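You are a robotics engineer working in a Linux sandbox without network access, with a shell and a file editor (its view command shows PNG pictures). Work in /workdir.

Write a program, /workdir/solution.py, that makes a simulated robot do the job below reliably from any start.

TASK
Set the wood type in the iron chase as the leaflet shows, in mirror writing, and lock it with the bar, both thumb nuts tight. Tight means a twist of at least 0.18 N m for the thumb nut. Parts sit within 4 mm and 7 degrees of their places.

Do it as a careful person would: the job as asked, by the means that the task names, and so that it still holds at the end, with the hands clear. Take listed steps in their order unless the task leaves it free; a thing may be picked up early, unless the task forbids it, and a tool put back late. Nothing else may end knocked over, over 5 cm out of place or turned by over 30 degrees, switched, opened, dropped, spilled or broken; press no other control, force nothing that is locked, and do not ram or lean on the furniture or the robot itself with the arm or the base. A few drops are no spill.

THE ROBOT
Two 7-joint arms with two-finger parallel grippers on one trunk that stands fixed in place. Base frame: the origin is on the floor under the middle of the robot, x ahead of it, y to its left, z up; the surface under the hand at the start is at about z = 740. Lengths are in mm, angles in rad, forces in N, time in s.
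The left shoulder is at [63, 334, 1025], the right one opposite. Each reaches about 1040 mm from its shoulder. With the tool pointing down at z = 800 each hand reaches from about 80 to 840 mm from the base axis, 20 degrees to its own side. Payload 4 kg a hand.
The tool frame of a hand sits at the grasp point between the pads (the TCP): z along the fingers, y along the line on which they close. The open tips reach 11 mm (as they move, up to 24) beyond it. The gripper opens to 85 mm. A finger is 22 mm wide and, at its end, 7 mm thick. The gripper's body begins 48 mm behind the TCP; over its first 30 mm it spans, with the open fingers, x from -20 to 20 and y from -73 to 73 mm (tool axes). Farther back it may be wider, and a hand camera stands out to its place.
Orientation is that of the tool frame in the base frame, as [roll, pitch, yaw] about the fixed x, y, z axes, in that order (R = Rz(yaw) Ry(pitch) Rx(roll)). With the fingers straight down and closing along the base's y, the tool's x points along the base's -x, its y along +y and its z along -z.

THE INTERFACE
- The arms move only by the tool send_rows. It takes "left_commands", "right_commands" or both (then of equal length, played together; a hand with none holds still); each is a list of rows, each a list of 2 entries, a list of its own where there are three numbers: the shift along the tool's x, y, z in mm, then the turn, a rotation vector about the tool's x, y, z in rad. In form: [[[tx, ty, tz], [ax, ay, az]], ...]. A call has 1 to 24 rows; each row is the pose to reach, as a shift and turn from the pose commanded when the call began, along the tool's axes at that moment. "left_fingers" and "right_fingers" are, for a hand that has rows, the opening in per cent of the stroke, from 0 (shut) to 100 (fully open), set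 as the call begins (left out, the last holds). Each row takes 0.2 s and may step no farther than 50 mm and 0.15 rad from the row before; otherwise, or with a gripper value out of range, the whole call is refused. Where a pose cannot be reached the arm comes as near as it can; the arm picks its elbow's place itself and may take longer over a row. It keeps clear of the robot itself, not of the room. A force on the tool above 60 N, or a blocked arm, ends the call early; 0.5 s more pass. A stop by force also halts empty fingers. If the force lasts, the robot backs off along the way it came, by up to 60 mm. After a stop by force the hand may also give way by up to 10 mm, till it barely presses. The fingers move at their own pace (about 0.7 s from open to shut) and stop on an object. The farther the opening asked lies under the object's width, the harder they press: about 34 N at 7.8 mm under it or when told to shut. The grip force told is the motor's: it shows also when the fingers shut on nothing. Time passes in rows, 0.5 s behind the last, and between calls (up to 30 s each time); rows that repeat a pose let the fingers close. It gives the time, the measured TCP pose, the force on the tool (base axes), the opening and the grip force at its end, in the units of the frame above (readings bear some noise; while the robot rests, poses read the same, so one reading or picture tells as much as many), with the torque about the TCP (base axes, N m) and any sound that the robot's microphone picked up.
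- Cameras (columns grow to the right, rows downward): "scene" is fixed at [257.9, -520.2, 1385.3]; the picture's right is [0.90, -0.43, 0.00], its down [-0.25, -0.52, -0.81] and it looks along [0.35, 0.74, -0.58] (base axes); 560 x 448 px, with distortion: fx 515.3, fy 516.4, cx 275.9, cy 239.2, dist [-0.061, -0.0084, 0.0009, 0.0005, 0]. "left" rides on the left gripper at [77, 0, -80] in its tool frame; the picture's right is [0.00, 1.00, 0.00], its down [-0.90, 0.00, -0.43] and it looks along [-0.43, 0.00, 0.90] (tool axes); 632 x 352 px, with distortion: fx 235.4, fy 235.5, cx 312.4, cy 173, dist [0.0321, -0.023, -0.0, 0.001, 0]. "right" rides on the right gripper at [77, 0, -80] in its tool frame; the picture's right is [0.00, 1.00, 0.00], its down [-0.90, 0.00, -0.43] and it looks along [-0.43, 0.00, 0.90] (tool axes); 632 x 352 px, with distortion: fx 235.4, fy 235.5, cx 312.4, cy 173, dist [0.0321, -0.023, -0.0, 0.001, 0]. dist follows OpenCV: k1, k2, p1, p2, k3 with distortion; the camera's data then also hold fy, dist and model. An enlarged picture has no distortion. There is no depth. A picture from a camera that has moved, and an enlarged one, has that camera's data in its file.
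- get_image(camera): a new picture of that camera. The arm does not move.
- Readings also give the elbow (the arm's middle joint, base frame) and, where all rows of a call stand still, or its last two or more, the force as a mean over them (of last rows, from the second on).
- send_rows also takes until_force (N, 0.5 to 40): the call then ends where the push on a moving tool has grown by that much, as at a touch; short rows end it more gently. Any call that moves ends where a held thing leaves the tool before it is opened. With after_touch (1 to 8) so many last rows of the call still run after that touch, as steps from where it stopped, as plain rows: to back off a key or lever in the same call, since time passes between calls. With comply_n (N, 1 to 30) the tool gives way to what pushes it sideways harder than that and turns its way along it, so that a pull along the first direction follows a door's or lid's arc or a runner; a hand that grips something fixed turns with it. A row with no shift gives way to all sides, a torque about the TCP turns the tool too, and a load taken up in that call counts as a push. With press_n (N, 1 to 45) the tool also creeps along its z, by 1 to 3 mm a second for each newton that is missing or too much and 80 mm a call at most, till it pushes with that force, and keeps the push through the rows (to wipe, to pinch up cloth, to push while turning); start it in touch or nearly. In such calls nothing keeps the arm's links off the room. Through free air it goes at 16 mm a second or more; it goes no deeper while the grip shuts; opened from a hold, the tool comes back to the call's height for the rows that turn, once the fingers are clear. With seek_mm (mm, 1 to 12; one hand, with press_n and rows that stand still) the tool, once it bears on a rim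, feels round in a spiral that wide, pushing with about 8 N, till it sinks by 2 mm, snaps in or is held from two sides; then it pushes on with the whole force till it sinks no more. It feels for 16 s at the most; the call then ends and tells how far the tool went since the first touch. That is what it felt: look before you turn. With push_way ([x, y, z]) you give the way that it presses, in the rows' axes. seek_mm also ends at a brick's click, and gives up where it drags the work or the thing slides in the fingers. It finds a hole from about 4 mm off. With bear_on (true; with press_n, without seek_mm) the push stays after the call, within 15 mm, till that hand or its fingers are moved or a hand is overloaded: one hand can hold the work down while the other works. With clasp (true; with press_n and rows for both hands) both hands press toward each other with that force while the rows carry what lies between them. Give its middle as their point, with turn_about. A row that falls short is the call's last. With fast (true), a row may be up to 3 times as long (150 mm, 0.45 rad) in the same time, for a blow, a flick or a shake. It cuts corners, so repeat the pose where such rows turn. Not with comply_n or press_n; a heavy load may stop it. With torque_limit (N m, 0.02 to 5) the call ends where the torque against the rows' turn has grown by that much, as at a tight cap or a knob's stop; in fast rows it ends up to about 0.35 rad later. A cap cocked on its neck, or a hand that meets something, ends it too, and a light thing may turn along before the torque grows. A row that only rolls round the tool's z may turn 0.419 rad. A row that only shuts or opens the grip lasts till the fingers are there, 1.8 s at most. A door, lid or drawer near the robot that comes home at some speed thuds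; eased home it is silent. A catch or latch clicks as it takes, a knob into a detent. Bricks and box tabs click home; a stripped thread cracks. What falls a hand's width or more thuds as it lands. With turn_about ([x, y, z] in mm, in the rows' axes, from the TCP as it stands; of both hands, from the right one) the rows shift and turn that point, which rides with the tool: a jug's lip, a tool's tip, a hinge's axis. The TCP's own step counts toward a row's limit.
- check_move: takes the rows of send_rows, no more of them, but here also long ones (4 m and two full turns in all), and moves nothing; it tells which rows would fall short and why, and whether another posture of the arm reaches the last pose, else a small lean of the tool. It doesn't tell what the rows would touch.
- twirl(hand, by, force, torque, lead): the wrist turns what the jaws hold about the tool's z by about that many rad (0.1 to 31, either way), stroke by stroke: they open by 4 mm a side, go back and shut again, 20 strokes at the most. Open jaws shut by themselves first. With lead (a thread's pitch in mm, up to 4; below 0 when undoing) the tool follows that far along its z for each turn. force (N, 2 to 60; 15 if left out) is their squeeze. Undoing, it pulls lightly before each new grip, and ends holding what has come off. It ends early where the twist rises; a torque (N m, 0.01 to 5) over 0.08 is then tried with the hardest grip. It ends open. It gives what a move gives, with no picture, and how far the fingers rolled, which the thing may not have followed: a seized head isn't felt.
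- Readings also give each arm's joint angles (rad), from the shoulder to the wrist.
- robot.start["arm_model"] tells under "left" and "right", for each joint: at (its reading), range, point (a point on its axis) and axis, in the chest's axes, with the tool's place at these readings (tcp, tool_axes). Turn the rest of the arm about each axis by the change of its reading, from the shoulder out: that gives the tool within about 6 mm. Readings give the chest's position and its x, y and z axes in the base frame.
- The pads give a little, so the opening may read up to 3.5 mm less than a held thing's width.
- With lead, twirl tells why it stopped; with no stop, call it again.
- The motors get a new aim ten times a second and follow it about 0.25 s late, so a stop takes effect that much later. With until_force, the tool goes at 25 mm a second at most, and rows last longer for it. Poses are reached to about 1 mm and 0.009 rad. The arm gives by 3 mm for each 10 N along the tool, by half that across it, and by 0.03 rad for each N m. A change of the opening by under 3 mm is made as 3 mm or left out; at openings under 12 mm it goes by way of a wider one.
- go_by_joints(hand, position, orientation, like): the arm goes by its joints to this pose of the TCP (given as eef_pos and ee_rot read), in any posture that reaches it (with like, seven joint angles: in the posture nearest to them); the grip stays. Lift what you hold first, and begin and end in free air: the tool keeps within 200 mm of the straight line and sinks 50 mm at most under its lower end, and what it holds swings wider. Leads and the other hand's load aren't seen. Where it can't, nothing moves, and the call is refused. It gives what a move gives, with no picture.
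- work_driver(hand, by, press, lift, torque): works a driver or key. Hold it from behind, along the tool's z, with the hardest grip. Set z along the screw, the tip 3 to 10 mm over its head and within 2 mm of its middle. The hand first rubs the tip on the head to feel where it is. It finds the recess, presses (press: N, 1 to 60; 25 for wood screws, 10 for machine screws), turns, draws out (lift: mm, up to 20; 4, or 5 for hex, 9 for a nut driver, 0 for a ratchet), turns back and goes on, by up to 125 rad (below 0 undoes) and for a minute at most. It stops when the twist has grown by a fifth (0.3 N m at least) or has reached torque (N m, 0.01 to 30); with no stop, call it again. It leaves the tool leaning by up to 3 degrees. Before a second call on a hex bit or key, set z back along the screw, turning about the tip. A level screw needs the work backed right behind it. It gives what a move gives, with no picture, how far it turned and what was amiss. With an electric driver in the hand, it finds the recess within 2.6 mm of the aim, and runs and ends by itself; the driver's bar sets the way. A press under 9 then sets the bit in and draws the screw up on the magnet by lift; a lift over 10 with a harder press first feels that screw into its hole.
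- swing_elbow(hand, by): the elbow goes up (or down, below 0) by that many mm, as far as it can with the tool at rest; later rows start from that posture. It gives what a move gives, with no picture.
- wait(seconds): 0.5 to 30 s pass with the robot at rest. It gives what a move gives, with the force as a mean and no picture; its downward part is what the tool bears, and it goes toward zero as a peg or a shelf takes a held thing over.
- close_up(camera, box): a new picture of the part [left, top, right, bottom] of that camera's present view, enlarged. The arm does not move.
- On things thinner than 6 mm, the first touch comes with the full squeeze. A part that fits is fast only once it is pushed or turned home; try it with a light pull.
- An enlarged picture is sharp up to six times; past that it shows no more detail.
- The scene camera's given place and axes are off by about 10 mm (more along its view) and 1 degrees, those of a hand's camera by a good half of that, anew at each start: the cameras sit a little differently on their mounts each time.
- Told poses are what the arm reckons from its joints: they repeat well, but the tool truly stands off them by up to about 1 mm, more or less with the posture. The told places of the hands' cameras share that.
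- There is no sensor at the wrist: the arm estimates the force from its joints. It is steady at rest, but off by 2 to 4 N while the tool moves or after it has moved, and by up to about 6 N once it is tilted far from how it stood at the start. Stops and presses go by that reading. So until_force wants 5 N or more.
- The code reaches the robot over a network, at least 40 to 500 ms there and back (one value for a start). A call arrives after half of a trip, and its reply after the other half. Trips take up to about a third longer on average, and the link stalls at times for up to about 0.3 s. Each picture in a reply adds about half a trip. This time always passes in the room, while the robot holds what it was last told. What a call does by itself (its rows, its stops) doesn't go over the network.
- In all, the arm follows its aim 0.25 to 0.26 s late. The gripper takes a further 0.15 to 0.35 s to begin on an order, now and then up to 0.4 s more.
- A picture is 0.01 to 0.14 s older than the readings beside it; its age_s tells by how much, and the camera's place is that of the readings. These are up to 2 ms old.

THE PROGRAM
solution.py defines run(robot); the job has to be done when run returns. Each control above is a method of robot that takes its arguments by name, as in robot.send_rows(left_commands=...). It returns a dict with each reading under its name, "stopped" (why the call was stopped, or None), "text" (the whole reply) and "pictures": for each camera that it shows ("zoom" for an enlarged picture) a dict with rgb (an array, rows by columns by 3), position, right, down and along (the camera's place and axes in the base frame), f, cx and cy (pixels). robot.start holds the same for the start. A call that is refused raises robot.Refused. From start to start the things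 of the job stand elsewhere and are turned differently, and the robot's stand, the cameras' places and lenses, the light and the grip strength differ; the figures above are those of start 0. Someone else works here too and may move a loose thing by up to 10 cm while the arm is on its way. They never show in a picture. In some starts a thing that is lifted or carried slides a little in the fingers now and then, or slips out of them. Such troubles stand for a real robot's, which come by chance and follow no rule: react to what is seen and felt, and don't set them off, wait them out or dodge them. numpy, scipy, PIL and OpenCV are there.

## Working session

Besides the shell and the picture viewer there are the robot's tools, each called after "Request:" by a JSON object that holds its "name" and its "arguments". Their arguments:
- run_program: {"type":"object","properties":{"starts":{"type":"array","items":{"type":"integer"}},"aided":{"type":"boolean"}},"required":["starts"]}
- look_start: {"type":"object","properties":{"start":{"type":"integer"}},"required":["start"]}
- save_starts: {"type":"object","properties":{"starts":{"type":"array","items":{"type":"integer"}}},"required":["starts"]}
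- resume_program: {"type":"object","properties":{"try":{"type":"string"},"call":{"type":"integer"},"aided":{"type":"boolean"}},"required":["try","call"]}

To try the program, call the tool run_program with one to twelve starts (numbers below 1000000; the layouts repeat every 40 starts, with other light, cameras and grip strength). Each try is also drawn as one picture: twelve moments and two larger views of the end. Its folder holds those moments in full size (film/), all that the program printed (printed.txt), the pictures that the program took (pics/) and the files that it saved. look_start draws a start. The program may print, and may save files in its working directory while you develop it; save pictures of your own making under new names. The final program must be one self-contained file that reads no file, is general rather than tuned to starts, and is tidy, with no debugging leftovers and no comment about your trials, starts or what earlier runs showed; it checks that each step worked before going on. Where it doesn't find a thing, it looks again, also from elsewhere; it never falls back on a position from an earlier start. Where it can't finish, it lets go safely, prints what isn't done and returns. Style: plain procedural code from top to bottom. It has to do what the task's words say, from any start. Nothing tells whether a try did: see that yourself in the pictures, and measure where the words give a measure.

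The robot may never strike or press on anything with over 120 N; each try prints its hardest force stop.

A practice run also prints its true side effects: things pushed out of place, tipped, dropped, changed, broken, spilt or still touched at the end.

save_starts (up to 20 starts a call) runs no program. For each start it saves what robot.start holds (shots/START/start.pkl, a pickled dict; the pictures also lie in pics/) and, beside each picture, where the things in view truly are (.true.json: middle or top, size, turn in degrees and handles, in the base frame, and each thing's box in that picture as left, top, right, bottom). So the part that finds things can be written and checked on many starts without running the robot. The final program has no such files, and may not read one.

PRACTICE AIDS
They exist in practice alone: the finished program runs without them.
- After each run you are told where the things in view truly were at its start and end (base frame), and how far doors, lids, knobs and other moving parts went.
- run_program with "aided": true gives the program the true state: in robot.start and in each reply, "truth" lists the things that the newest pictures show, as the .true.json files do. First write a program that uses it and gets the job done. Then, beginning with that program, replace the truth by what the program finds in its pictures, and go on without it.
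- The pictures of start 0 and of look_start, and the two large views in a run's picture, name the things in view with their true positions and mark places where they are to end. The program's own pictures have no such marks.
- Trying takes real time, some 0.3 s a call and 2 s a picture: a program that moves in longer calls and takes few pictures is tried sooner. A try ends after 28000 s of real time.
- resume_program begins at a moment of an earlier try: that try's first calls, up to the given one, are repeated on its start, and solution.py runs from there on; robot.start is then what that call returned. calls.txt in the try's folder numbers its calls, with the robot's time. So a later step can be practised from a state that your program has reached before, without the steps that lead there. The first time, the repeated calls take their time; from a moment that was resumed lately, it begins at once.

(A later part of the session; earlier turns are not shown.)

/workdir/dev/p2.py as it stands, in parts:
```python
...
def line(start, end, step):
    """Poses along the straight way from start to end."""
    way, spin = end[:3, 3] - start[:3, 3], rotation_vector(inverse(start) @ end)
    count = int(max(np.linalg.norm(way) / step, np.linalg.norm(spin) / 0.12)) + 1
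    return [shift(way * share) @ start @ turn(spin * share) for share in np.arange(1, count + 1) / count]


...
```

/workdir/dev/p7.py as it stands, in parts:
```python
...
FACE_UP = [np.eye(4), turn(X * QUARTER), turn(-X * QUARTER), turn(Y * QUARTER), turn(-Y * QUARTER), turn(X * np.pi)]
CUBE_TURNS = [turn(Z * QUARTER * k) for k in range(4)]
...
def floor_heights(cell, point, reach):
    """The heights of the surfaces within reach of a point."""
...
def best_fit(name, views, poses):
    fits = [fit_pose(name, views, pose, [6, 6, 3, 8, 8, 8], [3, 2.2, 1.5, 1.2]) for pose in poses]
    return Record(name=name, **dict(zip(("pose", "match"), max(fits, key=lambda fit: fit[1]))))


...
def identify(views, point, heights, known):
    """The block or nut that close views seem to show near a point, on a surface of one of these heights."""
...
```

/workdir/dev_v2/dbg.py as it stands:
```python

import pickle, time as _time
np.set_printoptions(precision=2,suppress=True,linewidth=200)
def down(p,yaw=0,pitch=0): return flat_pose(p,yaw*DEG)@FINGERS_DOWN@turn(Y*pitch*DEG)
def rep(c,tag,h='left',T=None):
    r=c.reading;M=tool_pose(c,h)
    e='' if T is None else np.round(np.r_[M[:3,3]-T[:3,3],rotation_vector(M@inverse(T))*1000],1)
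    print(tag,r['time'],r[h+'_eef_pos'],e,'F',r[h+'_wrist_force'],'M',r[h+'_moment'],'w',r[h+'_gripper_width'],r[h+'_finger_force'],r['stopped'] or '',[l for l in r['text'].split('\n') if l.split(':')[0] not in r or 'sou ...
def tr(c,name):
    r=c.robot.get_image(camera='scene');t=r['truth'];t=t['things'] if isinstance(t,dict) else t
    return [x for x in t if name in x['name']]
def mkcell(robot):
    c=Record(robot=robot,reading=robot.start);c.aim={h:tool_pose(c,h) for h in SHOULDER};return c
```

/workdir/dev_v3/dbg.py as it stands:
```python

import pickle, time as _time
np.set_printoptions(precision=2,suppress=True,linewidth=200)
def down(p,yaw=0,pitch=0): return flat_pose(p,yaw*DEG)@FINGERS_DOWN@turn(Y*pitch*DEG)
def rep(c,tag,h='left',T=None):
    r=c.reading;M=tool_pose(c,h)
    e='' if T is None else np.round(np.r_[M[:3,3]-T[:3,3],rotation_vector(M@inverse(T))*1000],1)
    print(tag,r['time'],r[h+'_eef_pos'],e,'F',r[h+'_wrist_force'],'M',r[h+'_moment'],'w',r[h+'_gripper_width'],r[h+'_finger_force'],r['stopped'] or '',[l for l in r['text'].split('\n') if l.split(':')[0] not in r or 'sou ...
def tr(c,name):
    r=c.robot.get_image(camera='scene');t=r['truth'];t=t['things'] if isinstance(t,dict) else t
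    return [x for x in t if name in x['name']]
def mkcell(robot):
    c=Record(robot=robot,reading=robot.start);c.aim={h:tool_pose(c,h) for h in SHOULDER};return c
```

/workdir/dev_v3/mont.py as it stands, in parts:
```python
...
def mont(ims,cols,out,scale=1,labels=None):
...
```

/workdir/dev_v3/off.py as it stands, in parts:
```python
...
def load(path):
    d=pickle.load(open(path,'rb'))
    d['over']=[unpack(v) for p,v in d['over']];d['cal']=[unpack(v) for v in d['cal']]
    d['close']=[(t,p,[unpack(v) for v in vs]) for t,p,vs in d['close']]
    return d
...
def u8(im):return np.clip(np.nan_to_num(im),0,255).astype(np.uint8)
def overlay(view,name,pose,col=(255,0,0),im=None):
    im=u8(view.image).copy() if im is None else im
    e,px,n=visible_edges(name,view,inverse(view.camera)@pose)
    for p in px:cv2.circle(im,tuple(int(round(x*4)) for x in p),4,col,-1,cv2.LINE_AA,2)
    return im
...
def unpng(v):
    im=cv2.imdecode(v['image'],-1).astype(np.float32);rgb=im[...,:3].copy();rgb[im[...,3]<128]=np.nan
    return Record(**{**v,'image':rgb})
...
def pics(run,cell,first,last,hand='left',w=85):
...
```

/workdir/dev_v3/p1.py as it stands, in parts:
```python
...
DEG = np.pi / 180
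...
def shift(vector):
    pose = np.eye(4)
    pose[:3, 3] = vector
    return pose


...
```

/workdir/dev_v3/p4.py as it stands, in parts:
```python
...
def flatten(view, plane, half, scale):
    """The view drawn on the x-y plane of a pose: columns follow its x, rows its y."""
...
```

```bash
cd /workdir; export OMP_NUM_THREADS=1; cat > /tmp/a.py <<'E'
exec(open('/workdir/dev/off.py').read())
ims=[]
for n in (502,546):
    st,vs,pt=pickle.load(open('/workdir/runs/038_start59/id%04d.pkl'%n,'rb'))
    vs=[unpng(v) for v in vs]
    ims+=[u8(v.image) for v in vs]
mont(ims,3,'/workdir/pics/a.png',1)
E
python3 /tmp/a.py; grep -n "" runs/038_start64/log.txt | sed -n '1,400p' | grep -E "EVENT|surveying|identify|note|== set_part|plan" | cut -c1-150 | head -70
```

```text
5:82 surveying 50  
7:98 note ('bar', array([448.2, 185.3, 757.9]), 9, 0.6) True  
8:123 identify 63 [488. -86. 759.] ('green leaf', 0.36615933410059576)  
9:138 identify 69 [ 722. -112.  759.] ('N', 0.49143377845951475)  
10:138 note ('N', array([ 721.3, -109.5,  761.7]), 12, 0.49) True  
11:150 note ('A', array([568.1, 239.3, 760.9]), 1, 0.76) True  
12:160 note ('H', array([590. , -54.5, 760.9]), 1, 0.8) True  
13:172 note ('O', array([ 626.2, -103.9,  760.6]), 1, 0.59) True  
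14:185 note ('U', array([703.8, 218.9, 760.7]), 0, 0.78) True  
15:198 note ('Y', array([768.1, -81.4, 760.3]), 1, 0.6) True  
17:208 note ('nut', array([757.5,  89.9, 757.3]), 3, 0.61) True  
19:218 note ('nut', array([430.8, 104.2, 748.5]), 1, 0.71) True  
20:228 note ('K', array([775.8, 339.2, 751.4]), 1, 0.74) True  
21:237 note ('T', array([437.5, -36.1, 751.2]), 1, 0.72) True  
22:247 note ('red leaf', array([620.1, 384.7, 751.9]), 1, 0.76) True  
23:255 identify 133 [454. 134. 750.] ('block', 0.29409368069299174)  
25:255 == set_part T call 133  
26:255 plan T T [437.45 -36.07 751.15] ('left', True, 2.2, 26.0, 0)  
28:278 EVENT test drop at [472.3, -28.9, 849.9]  
29:307 surveying 164  
31:324 note ('bar', array([447.5, 185.2, 757.1]), 9, 0.66) True  
32:351 note ('green leaf', array([490.8, -82.5, 760.8]), 1, 0.61) True  
33:361 note ('T', array([456.1, -33.3, 751.5]), 1, 0.63) True  
34:361 plan T T [456.05 -33.27 751.46] ('left', True, 2.4, 26.0, 0)  
41:402 == set_part H call 204  
42:402 plan H H [590.04 -54.55 760.88] ('left', True, 2.9, 26.0, 0)  
44:416 EVENT test drop at [657.8, 26.2, 849.2]  
45:442 surveying 231  
46:470 note ('green leaf', array([590.1, -75.7, 758.6]), 92, 0.41) True  
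47:477 identify 252 [456. 132. 750.] ('block', 0.2987893569120013)  
48:489 identify 258 [634.47   4.85 790.7 ] ('block', 0.421214010361448)  
49:503 identify 264 [634.42  41.85 790.7 ] ('block', 0.33483936799629554)  
50:517 identify 271 [634.38  77.85 790.7 ] ('block', 0.2908985916060901)  
51:529 identify 277 [634.33 114.85 790.7 ] ('block', 0.4284988013208724)  
52:540 identify 283 [594.47   4.79 790.7 ] ('block', 0.327637636388066)  
53:551 identify 289 [594.42  41.79 790.7 ] ('block', 0.3052932984390377)  
54:561 identify 295 [594.38  77.79 790.7 ] ('block', 0.2939799849855334)  
55:573 identify 301 [594.33 114.79 790.7 ] ('block', 0.4052908234634433)  
56:582 identify 307 [674.47   4.9  790.7 ] ('T', 0.3623275680826161)  
57:592 identify 313 [674.42  41.9  790.7 ] ('block', 0.3868755902309739)  
58:605 identify 319 [674.38  77.9  790.7 ] ('block', 0.35445983997850794)  
59:616 identify 325 [674.33 114.9  790.7 ] ('block', 0.48647354332753767)  
60:647 surveying 345  
61:664 note ('green leaf', array([491.2, -83.1, 760.4]), 1, 0.61) True  
62:691 note ('green leaf', array([589.9, -76. , 758.4]), 93, 0.42) True  
63:698 identify 374 [454. 132. 750.] ('block', 0.2860770766051011)  
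65:712 identify 380 [834. 264. 750.] ('nut', 0.3535804949679866)  
66:721 identify 386 [634.47   4.85 790.7 ] ('block', 0.4014149137848818)  
67:733 identify 392 [634.42  41.85 790.7 ] ('block', 0.3432559465004414)  
68:744 identify 398 [634.38  77.85 790.7 ] ('block', 0.2963304833165058)  
69:754 identify 404 [634.33 114.85 790.7 ] ('block', 0.484612590195567)  
70:763 identify 410 [594.47   4.79 790.7 ] ('block', 0.2978128572852222)  
71:776 identify 416 [594.42  41.79 790.7 ] ('block', 0.29717142726972845)  
72:790 identify 422 [594.38  77.79 790.7 ] ('block', 0.2319372414905759)  
73:804 identify 428 [594.33 114.79 790.7 ] ('block', 0.3836835933103168)  
74:817 identify 434 [674.47   4.9  790.7 ] ('T', 0.40073184769055786)  
75:827 identify 440 [674.42  41.9  790.7 ] ('block', 0.35862110834253647)  
76:841 identify 446 [674.38  77.9  790.7 ] ('block', 0.38095737525777507)  
77:849 identify 452 [674.33 114.9  790.7 ] ('block', 0.49166823474311355)  
78:875 surveying 470  
79:886 identify 476 [488. -84. 759.] ('green leaf', 0.38344816312723)  
80:896 note ('N', array([ 723.3, -108.4,  759.7]), 3, 0.7) True  
82:908 identify 488 [852. 266. 750.] ('nut', 0.3512798314867255)  
83:916 identify 494 [454. 134. 750.] ('block', 0.22466861158925017)  
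84:927 identify 499 [780. 424. 750.] ('block', 0.06265519522372065)  
85:936 identify 506 [634.47   4.85 790.7 ] ('block', 0.3849516036636704)  
86:945 identify 512 [634.42  41.85 790.7 ] ('block', 0.37237669636584614)  
87:953 identify 518 [634.38  77.85 790.7 ] ('block', 0.30338042085248806)  
88:962 identify 524 [634.33 114.85 790.7 ] ('block', 0.4363493404412398)  
89:970 identify 530 [594.47   4.79 790.7 ] ('block', 0.3342466410912955)  
```

View /workdir/pics/a.png

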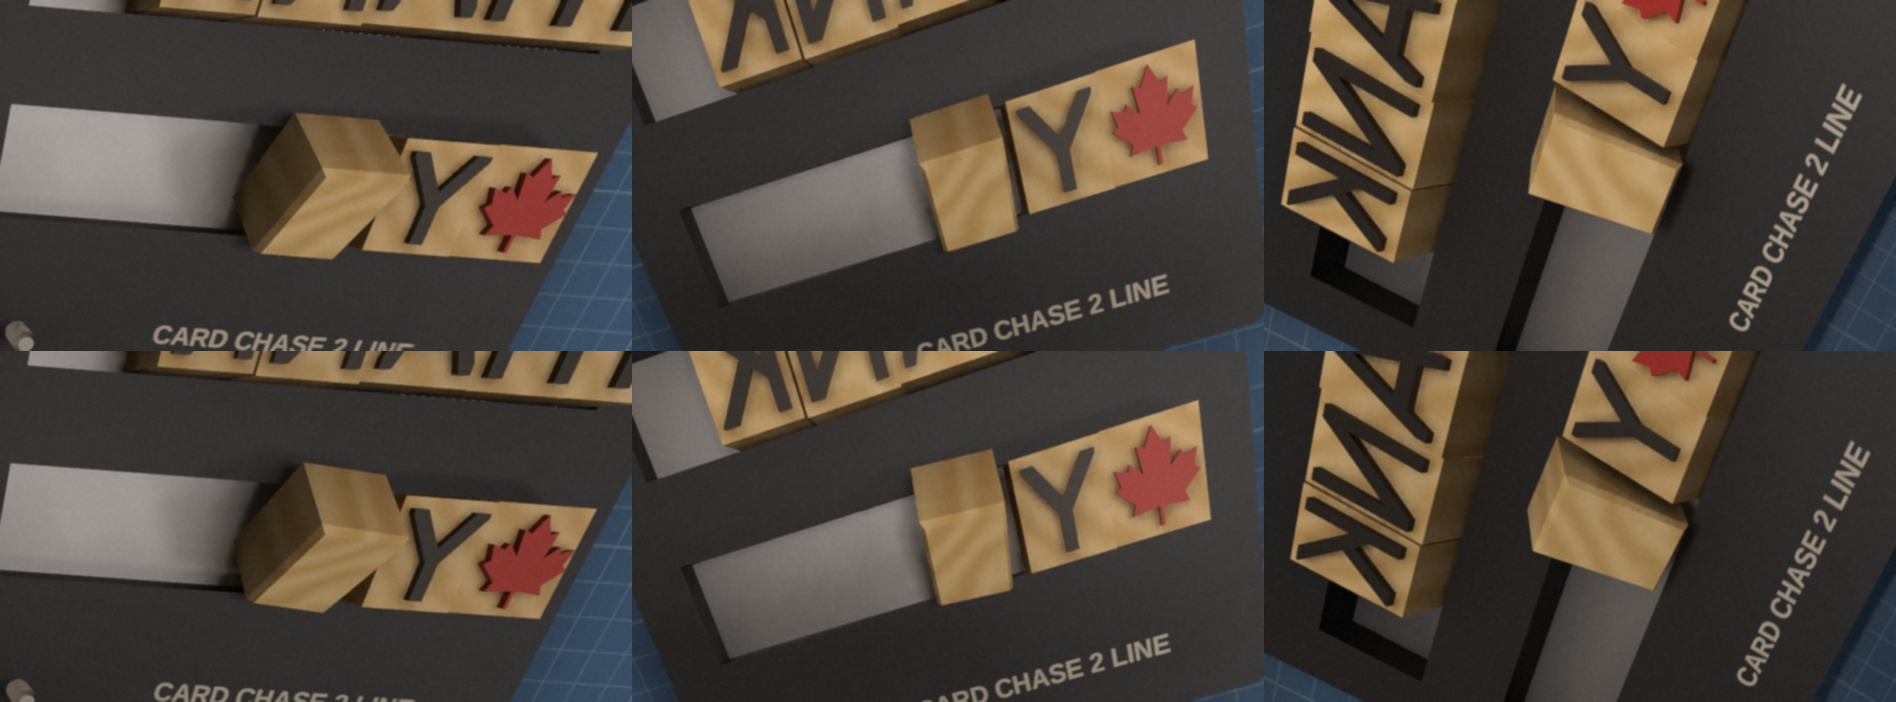

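```bash
cd /workdir; export OMP_NUM_THREADS=1; grep -n close_up runs/038_start64/calls.txt | awk '{print $1,$2,$3}' | tr '\n' ';' | cut -c1-1500; cat > /tmp/a.py <<'E'
exec(open('/workdir/dev/off.py').read())
st,vs=pickle.load(open('/workdir/runs/038_start64/survey0231.pkl','rb'))
cell=Record(**st)
vs=pics('038_start64',cell,232,248)
print([v.call for v in vs])
mont([u8(v.image) for v in vs],3,'/workdir/pics/a.png',1,[v.call for v in vs])
E
python3 /tmp/a.py
```

```text
4:4 9.8 s;6:6 12.2 s;9:9 17.8 s;11:11 20.0 s;13:13 22.3 s;15:15 24.6 s;17:17 26.6 s;19:19 28.8 s;21:21 32.0 s;23:23 36.5 s;25:25 39.5 s;28:28 44.7 s;30:30 46.8 s;33:33 50.6 s;36:36 57.4 s;39:39 65.4 s;41:41 67.1 s;43:43 70.6 s;46:46 74.7 s;48:48 76.9 s;50:50 81.8 s;53:53 93.8 s;55:55 95.8 s;57:57 97.9 s;59:59 119.5 s;61:61 121.3 s;63:63 123.4 s;65:65 133.8 s;67:67 135.8 s;69:69 138.3 s;71:71 145.9 s;73:73 148.4 s;75:75 150.4 s;77:77 156.4 s;79:79 158.1 s;81:81 160.2 s;83:83 167.9 s;85:85 169.7 s;87:87 171.8 s;89:89 180.2 s;91:91 182.7 s;93:93 185.5 s;96:96 193.2 s;98:98 195.3 s;101:101 198.0 s;103:103 203.2 s;105:105 205.7 s;107:107 207.9 s;109:109 213.6 s;111:111 216.0 s;113:113 218.1 s;115:115 226.3 s;117:117 228.7 s;119:119 233.7 s;121:121 235.4 s;123:123 237.5 s;125:125 245.5 s;127:127 247.6 s;129:129 251.7 s;131:131 253.3 s;133:133 255.5 s;137:137 266.8 s;147:147 284.3 s;149:149 286.8 s;152:152 291.3 s;154:154 294.3 s;156:156 296.7 s;158:158 299.7 s;160:160 301.8 s;162:162 305.0 s;164:164 307.2 s;167:167 319.7 s;169:169 321.6 s;171:171 323.6 s;173:173 344.8 s;175:175 346.8 s;178:178 351.3 s;180:180 357.1 s;182:182 358.8 s;184:184 361.0 s;188:188 374.0 s;197:197 390.1 s;204:204 401.7 s;207:207 406.2 s;215:215 420.5 s;217:217 423.5 s;219:219 425.8 s;221:221 428.8 s;223:223 431.8 s;225:225 434.0 s;227:227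 436.8 s;229:229 439.8 s;231:231 442.2 s;233:233 451.4 s;235:235 453.1 s;237:237 455.2 s;240:240 461.2 s;243:243 465.1 s;246:246 470.0 s;248:248 472.7 s;250:250 475.1 s;252
[233, 235, 237, 240, 243, 246, 248]
```

View /workdir/pics/a.png

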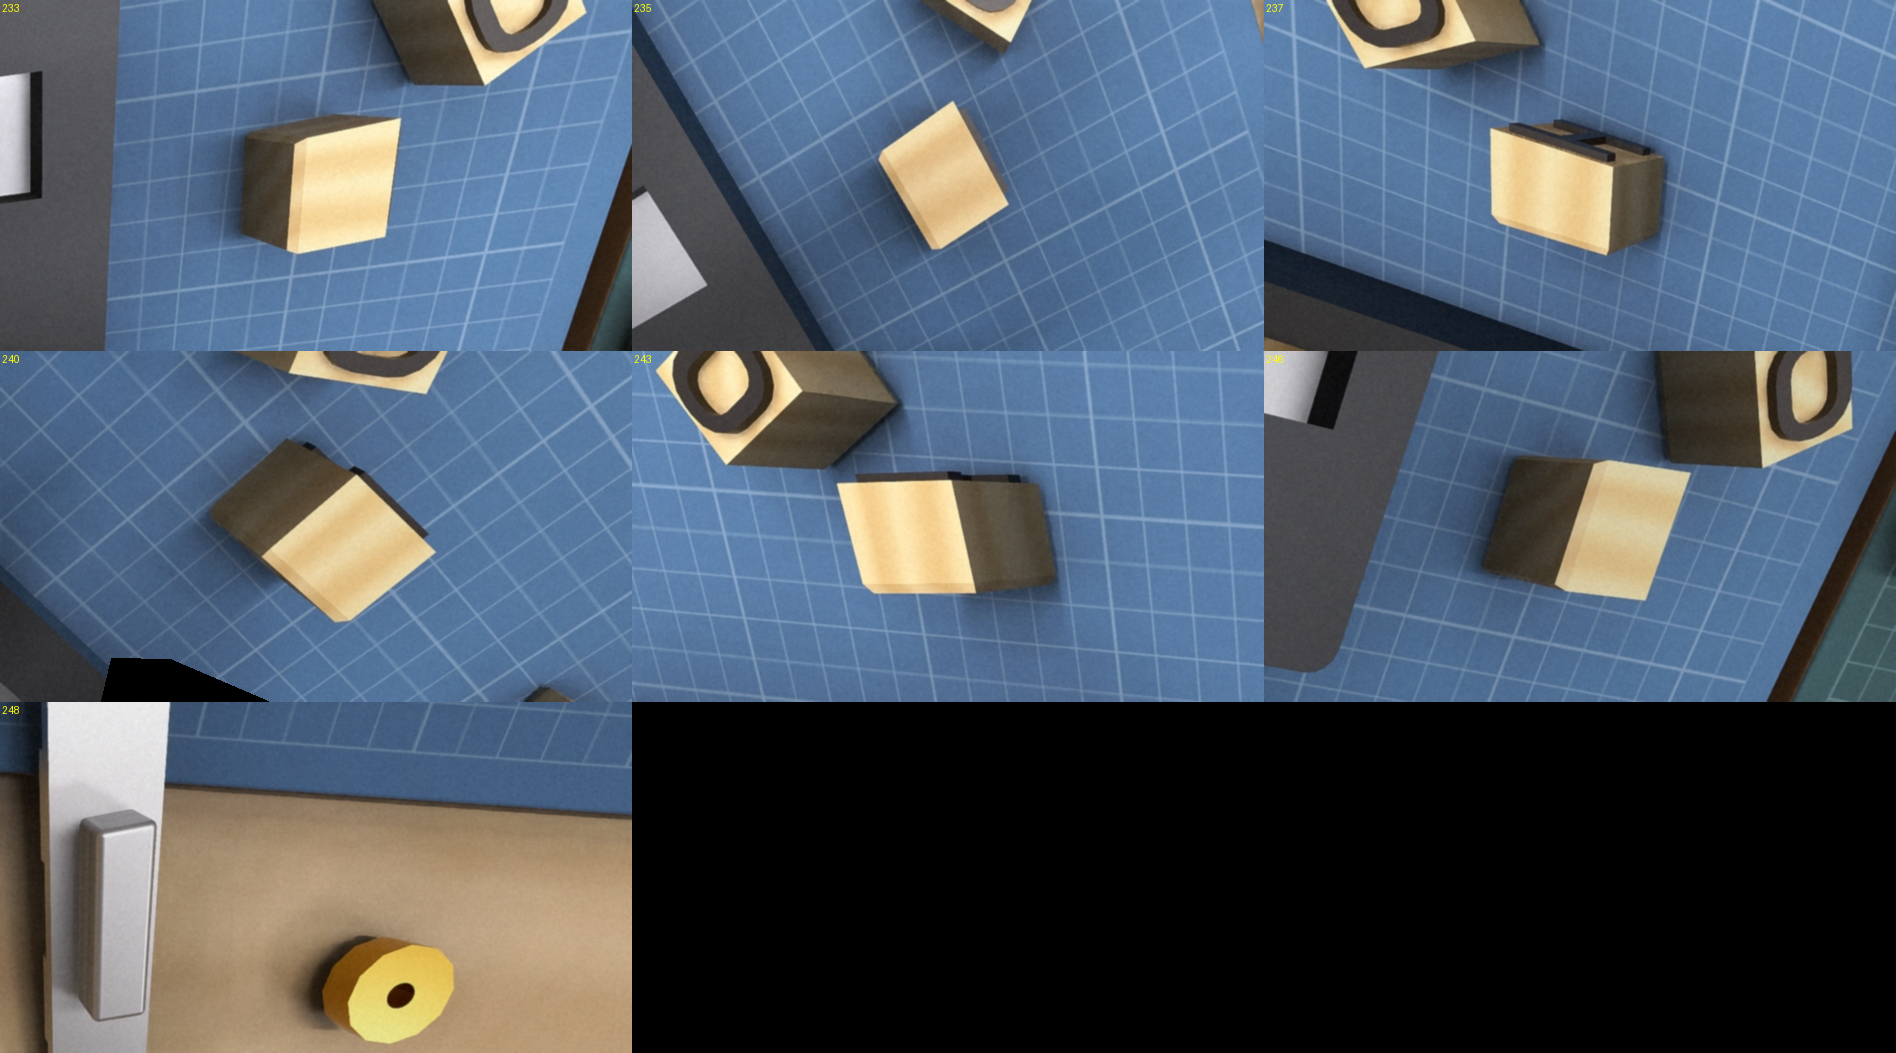

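```bash
cd /workdir; export OMP_NUM_THREADS=1; cp -r dev dev_v4; for r in $(ls runs | cut -c1-3 | sort -u); do echo -n "$r:$(ls runs/${r}_*/id*.pkl 2>/dev/null | wc -l) "; done; echo; df -h . | tail -1; cat > /tmp/a.py <<'E'
exec(open('/workdir/dev/off.py').read())
ims=[]
for n in (63,69,476):
    st,vs,pt=pickle.load(open('/workdir/runs/038_start64/id%04d.pkl'%n,'rb'))
    vs=[unpng(v) for v in vs]; cell=Record(**st)
    t=time.time();p=identify(vs,pt,floor_heights(cell,pt,30),cell.parts)
    print(p.name,p.match,p.pose[:3,3],np.arccos(p.pose[2,2])/DEG,floor_heights(cell,pt,30),time.time()-t)
    ims+=[overlay(v,p.name,p.pose) for v in vs]
mont(ims,3,'/workdir/pics/a.png',1)
E
python3 /tmp/a.py
```

```text
002:0 004:0 005:0 006:0 007:0 008:0 009:0 010:0 011:0 012:0 013:0 014:0 015:0 016:0 017:0 018:0 019:13 020:0 021:0 022:103 023:149 024:0 025:0 026:109 027:138 028:105 029:0 030:116 031:0 032:0 033:0 034:130 035:212 036:222 037:5 038:283 
/dev/vda        252G   15G   67G  18% /
green leaf 0.36544237552751274 [487.46 -83.93 763.81] 18.451563510447375 [np.float64(740.0), np.float64(749.0)] 1.1528468132019043
N 0.4945920617073089 [ 721.25 -109.57  761.69] 11.992406035438767 [np.float64(749.0)] 0.7544217109680176
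green leaf 0.38469307482567855 [487.42 -83.69 763.97] 18.39794507343317 [np.float64(740.0), np.float64(749.0)] 1.471954345703125
```

View /workdir/pics/a.png

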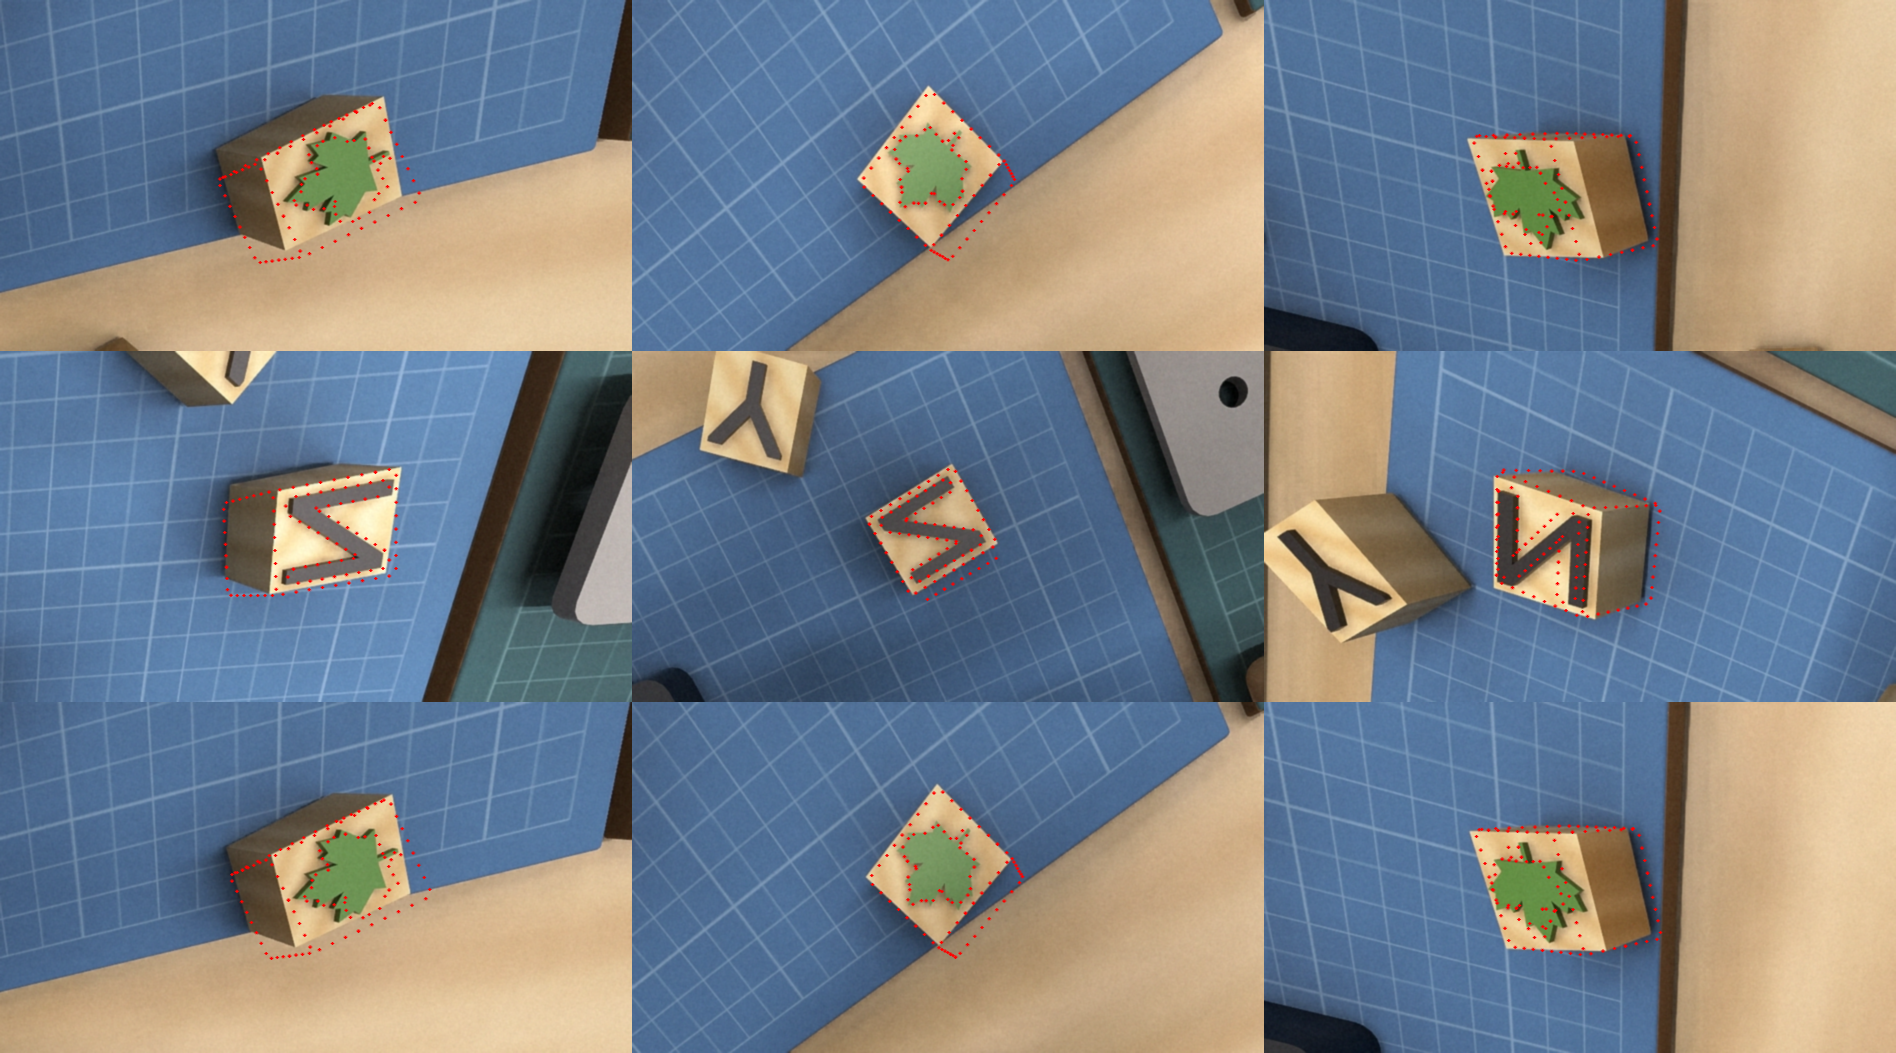

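```bash
cd /workdir; export OMP_NUM_THREADS=1; cat > /tmp/a.py <<'E'
exec(open('/workdir/dev/off.py').read())
st,vs=pickle.load(open('/workdir/runs/038_start64/survey0231.pkl','rb'))
cell=Record(**st)
vs=pics('038_start64',cell,232,247)
pt=np.array([590,-75,759.])
b=identify(vs[:3],pt,[749.],cell.parts);print(b.name,b.match)
c=max((best_fit('H',vs,[b.pose@f@q]) for f in FACE_UP for q in CUBE_TURNS),key=lambda p:p.match);print(c.match,c.pose)
ims=[]
top=max((c.pose@f for f in FACE_UP),key=lambda p:p[2,2])
s=np.sign(c.pose[2,0])
for v in vs:
    pl=c.pose@shift([s*11,0,0])@np.array([[0,0,1,0],[1,0,0,0],[0,1,0,0],[0,0,0,1.]])
    im=u8(flatten(v,pl,(16,16),0.06))
    for y in (-10.7,10.7,-8.7):cv2.line(im,(0,int((y+16)/.06)),(60,int((y+16)/.06)),(255,0,0),1)
    for x in (-13,13,-12,12):cv2.line(im,(int((x+16)/.06),0),(int((x+16)/.06),80),(255,0,0),1)
    ims.append(im)
mont(ims,3,'/workdir/pics/a.png',1)
E
python3 /tmp/a.py
```

```text
block 0.6894509806803051
0.6375010976297156 [[  0.08  -1.     0.01 591.43]
 [ -1.    -0.08  -0.03 -75.72]
 [  0.03  -0.01  -1.   760.73]
 [  0.     0.     0.     1.  ]]
```

View /workdir/pics/a.png

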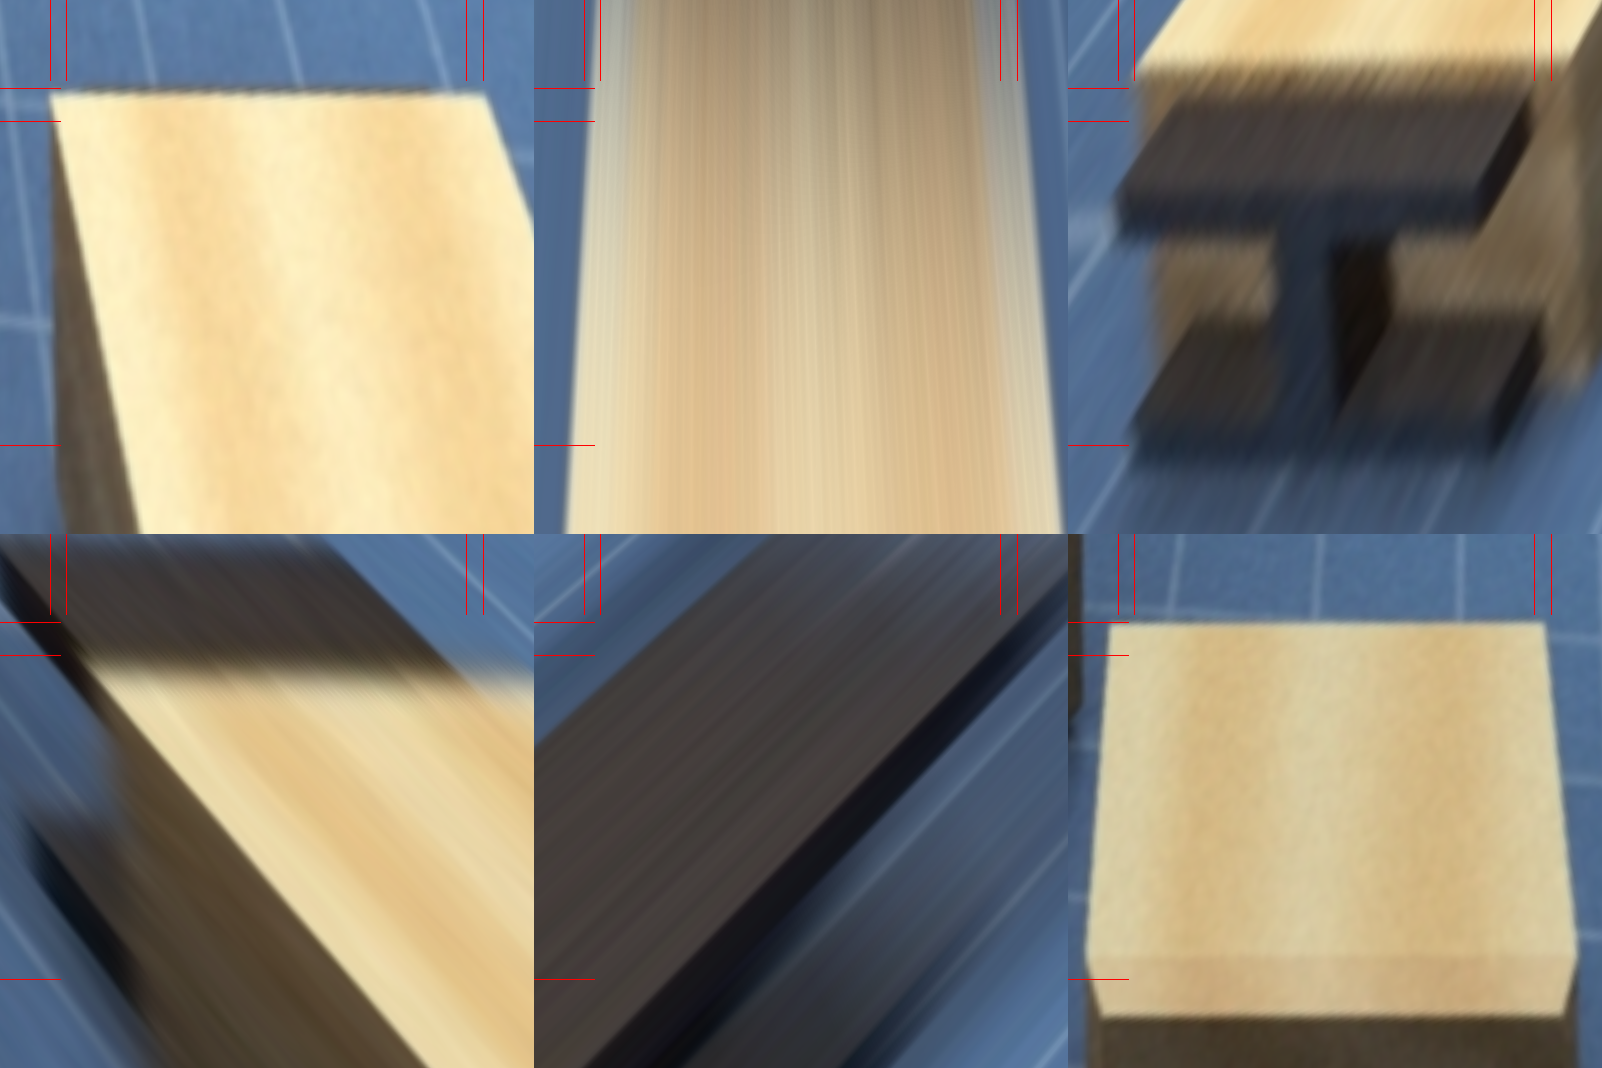

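```bash
cd /workdir; export OMP_NUM_THREADS=1; sed -i "s/for q in CUBE_TURNS),key/for q in CUBE_TURNS[:4] if (b.pose@f@q)[0,2]>0.8 or (b.pose@f@q)[1,2]<-0.8 and 0),key/; s/if (b.pose@f@q)\[0,2\]>0.8 or (b.pose@f@q)\[1,2\]<-0.8 and 0/if (b.pose@f@q)[1,2]<-0.8 and abs((b.pose@f@q)[2,0])>.8/" /tmp/a.py; python3 /tmp/a.py
```

```text
block 0.6894509806803051
0.6210397226884727 [[ -0.01  -1.     0.07 591.39]
 [  0.04  -0.07  -1.   -75.59]
 [  1.    -0.01   0.04 760.62]
 [  0.     0.     0.     1.  ]]
```

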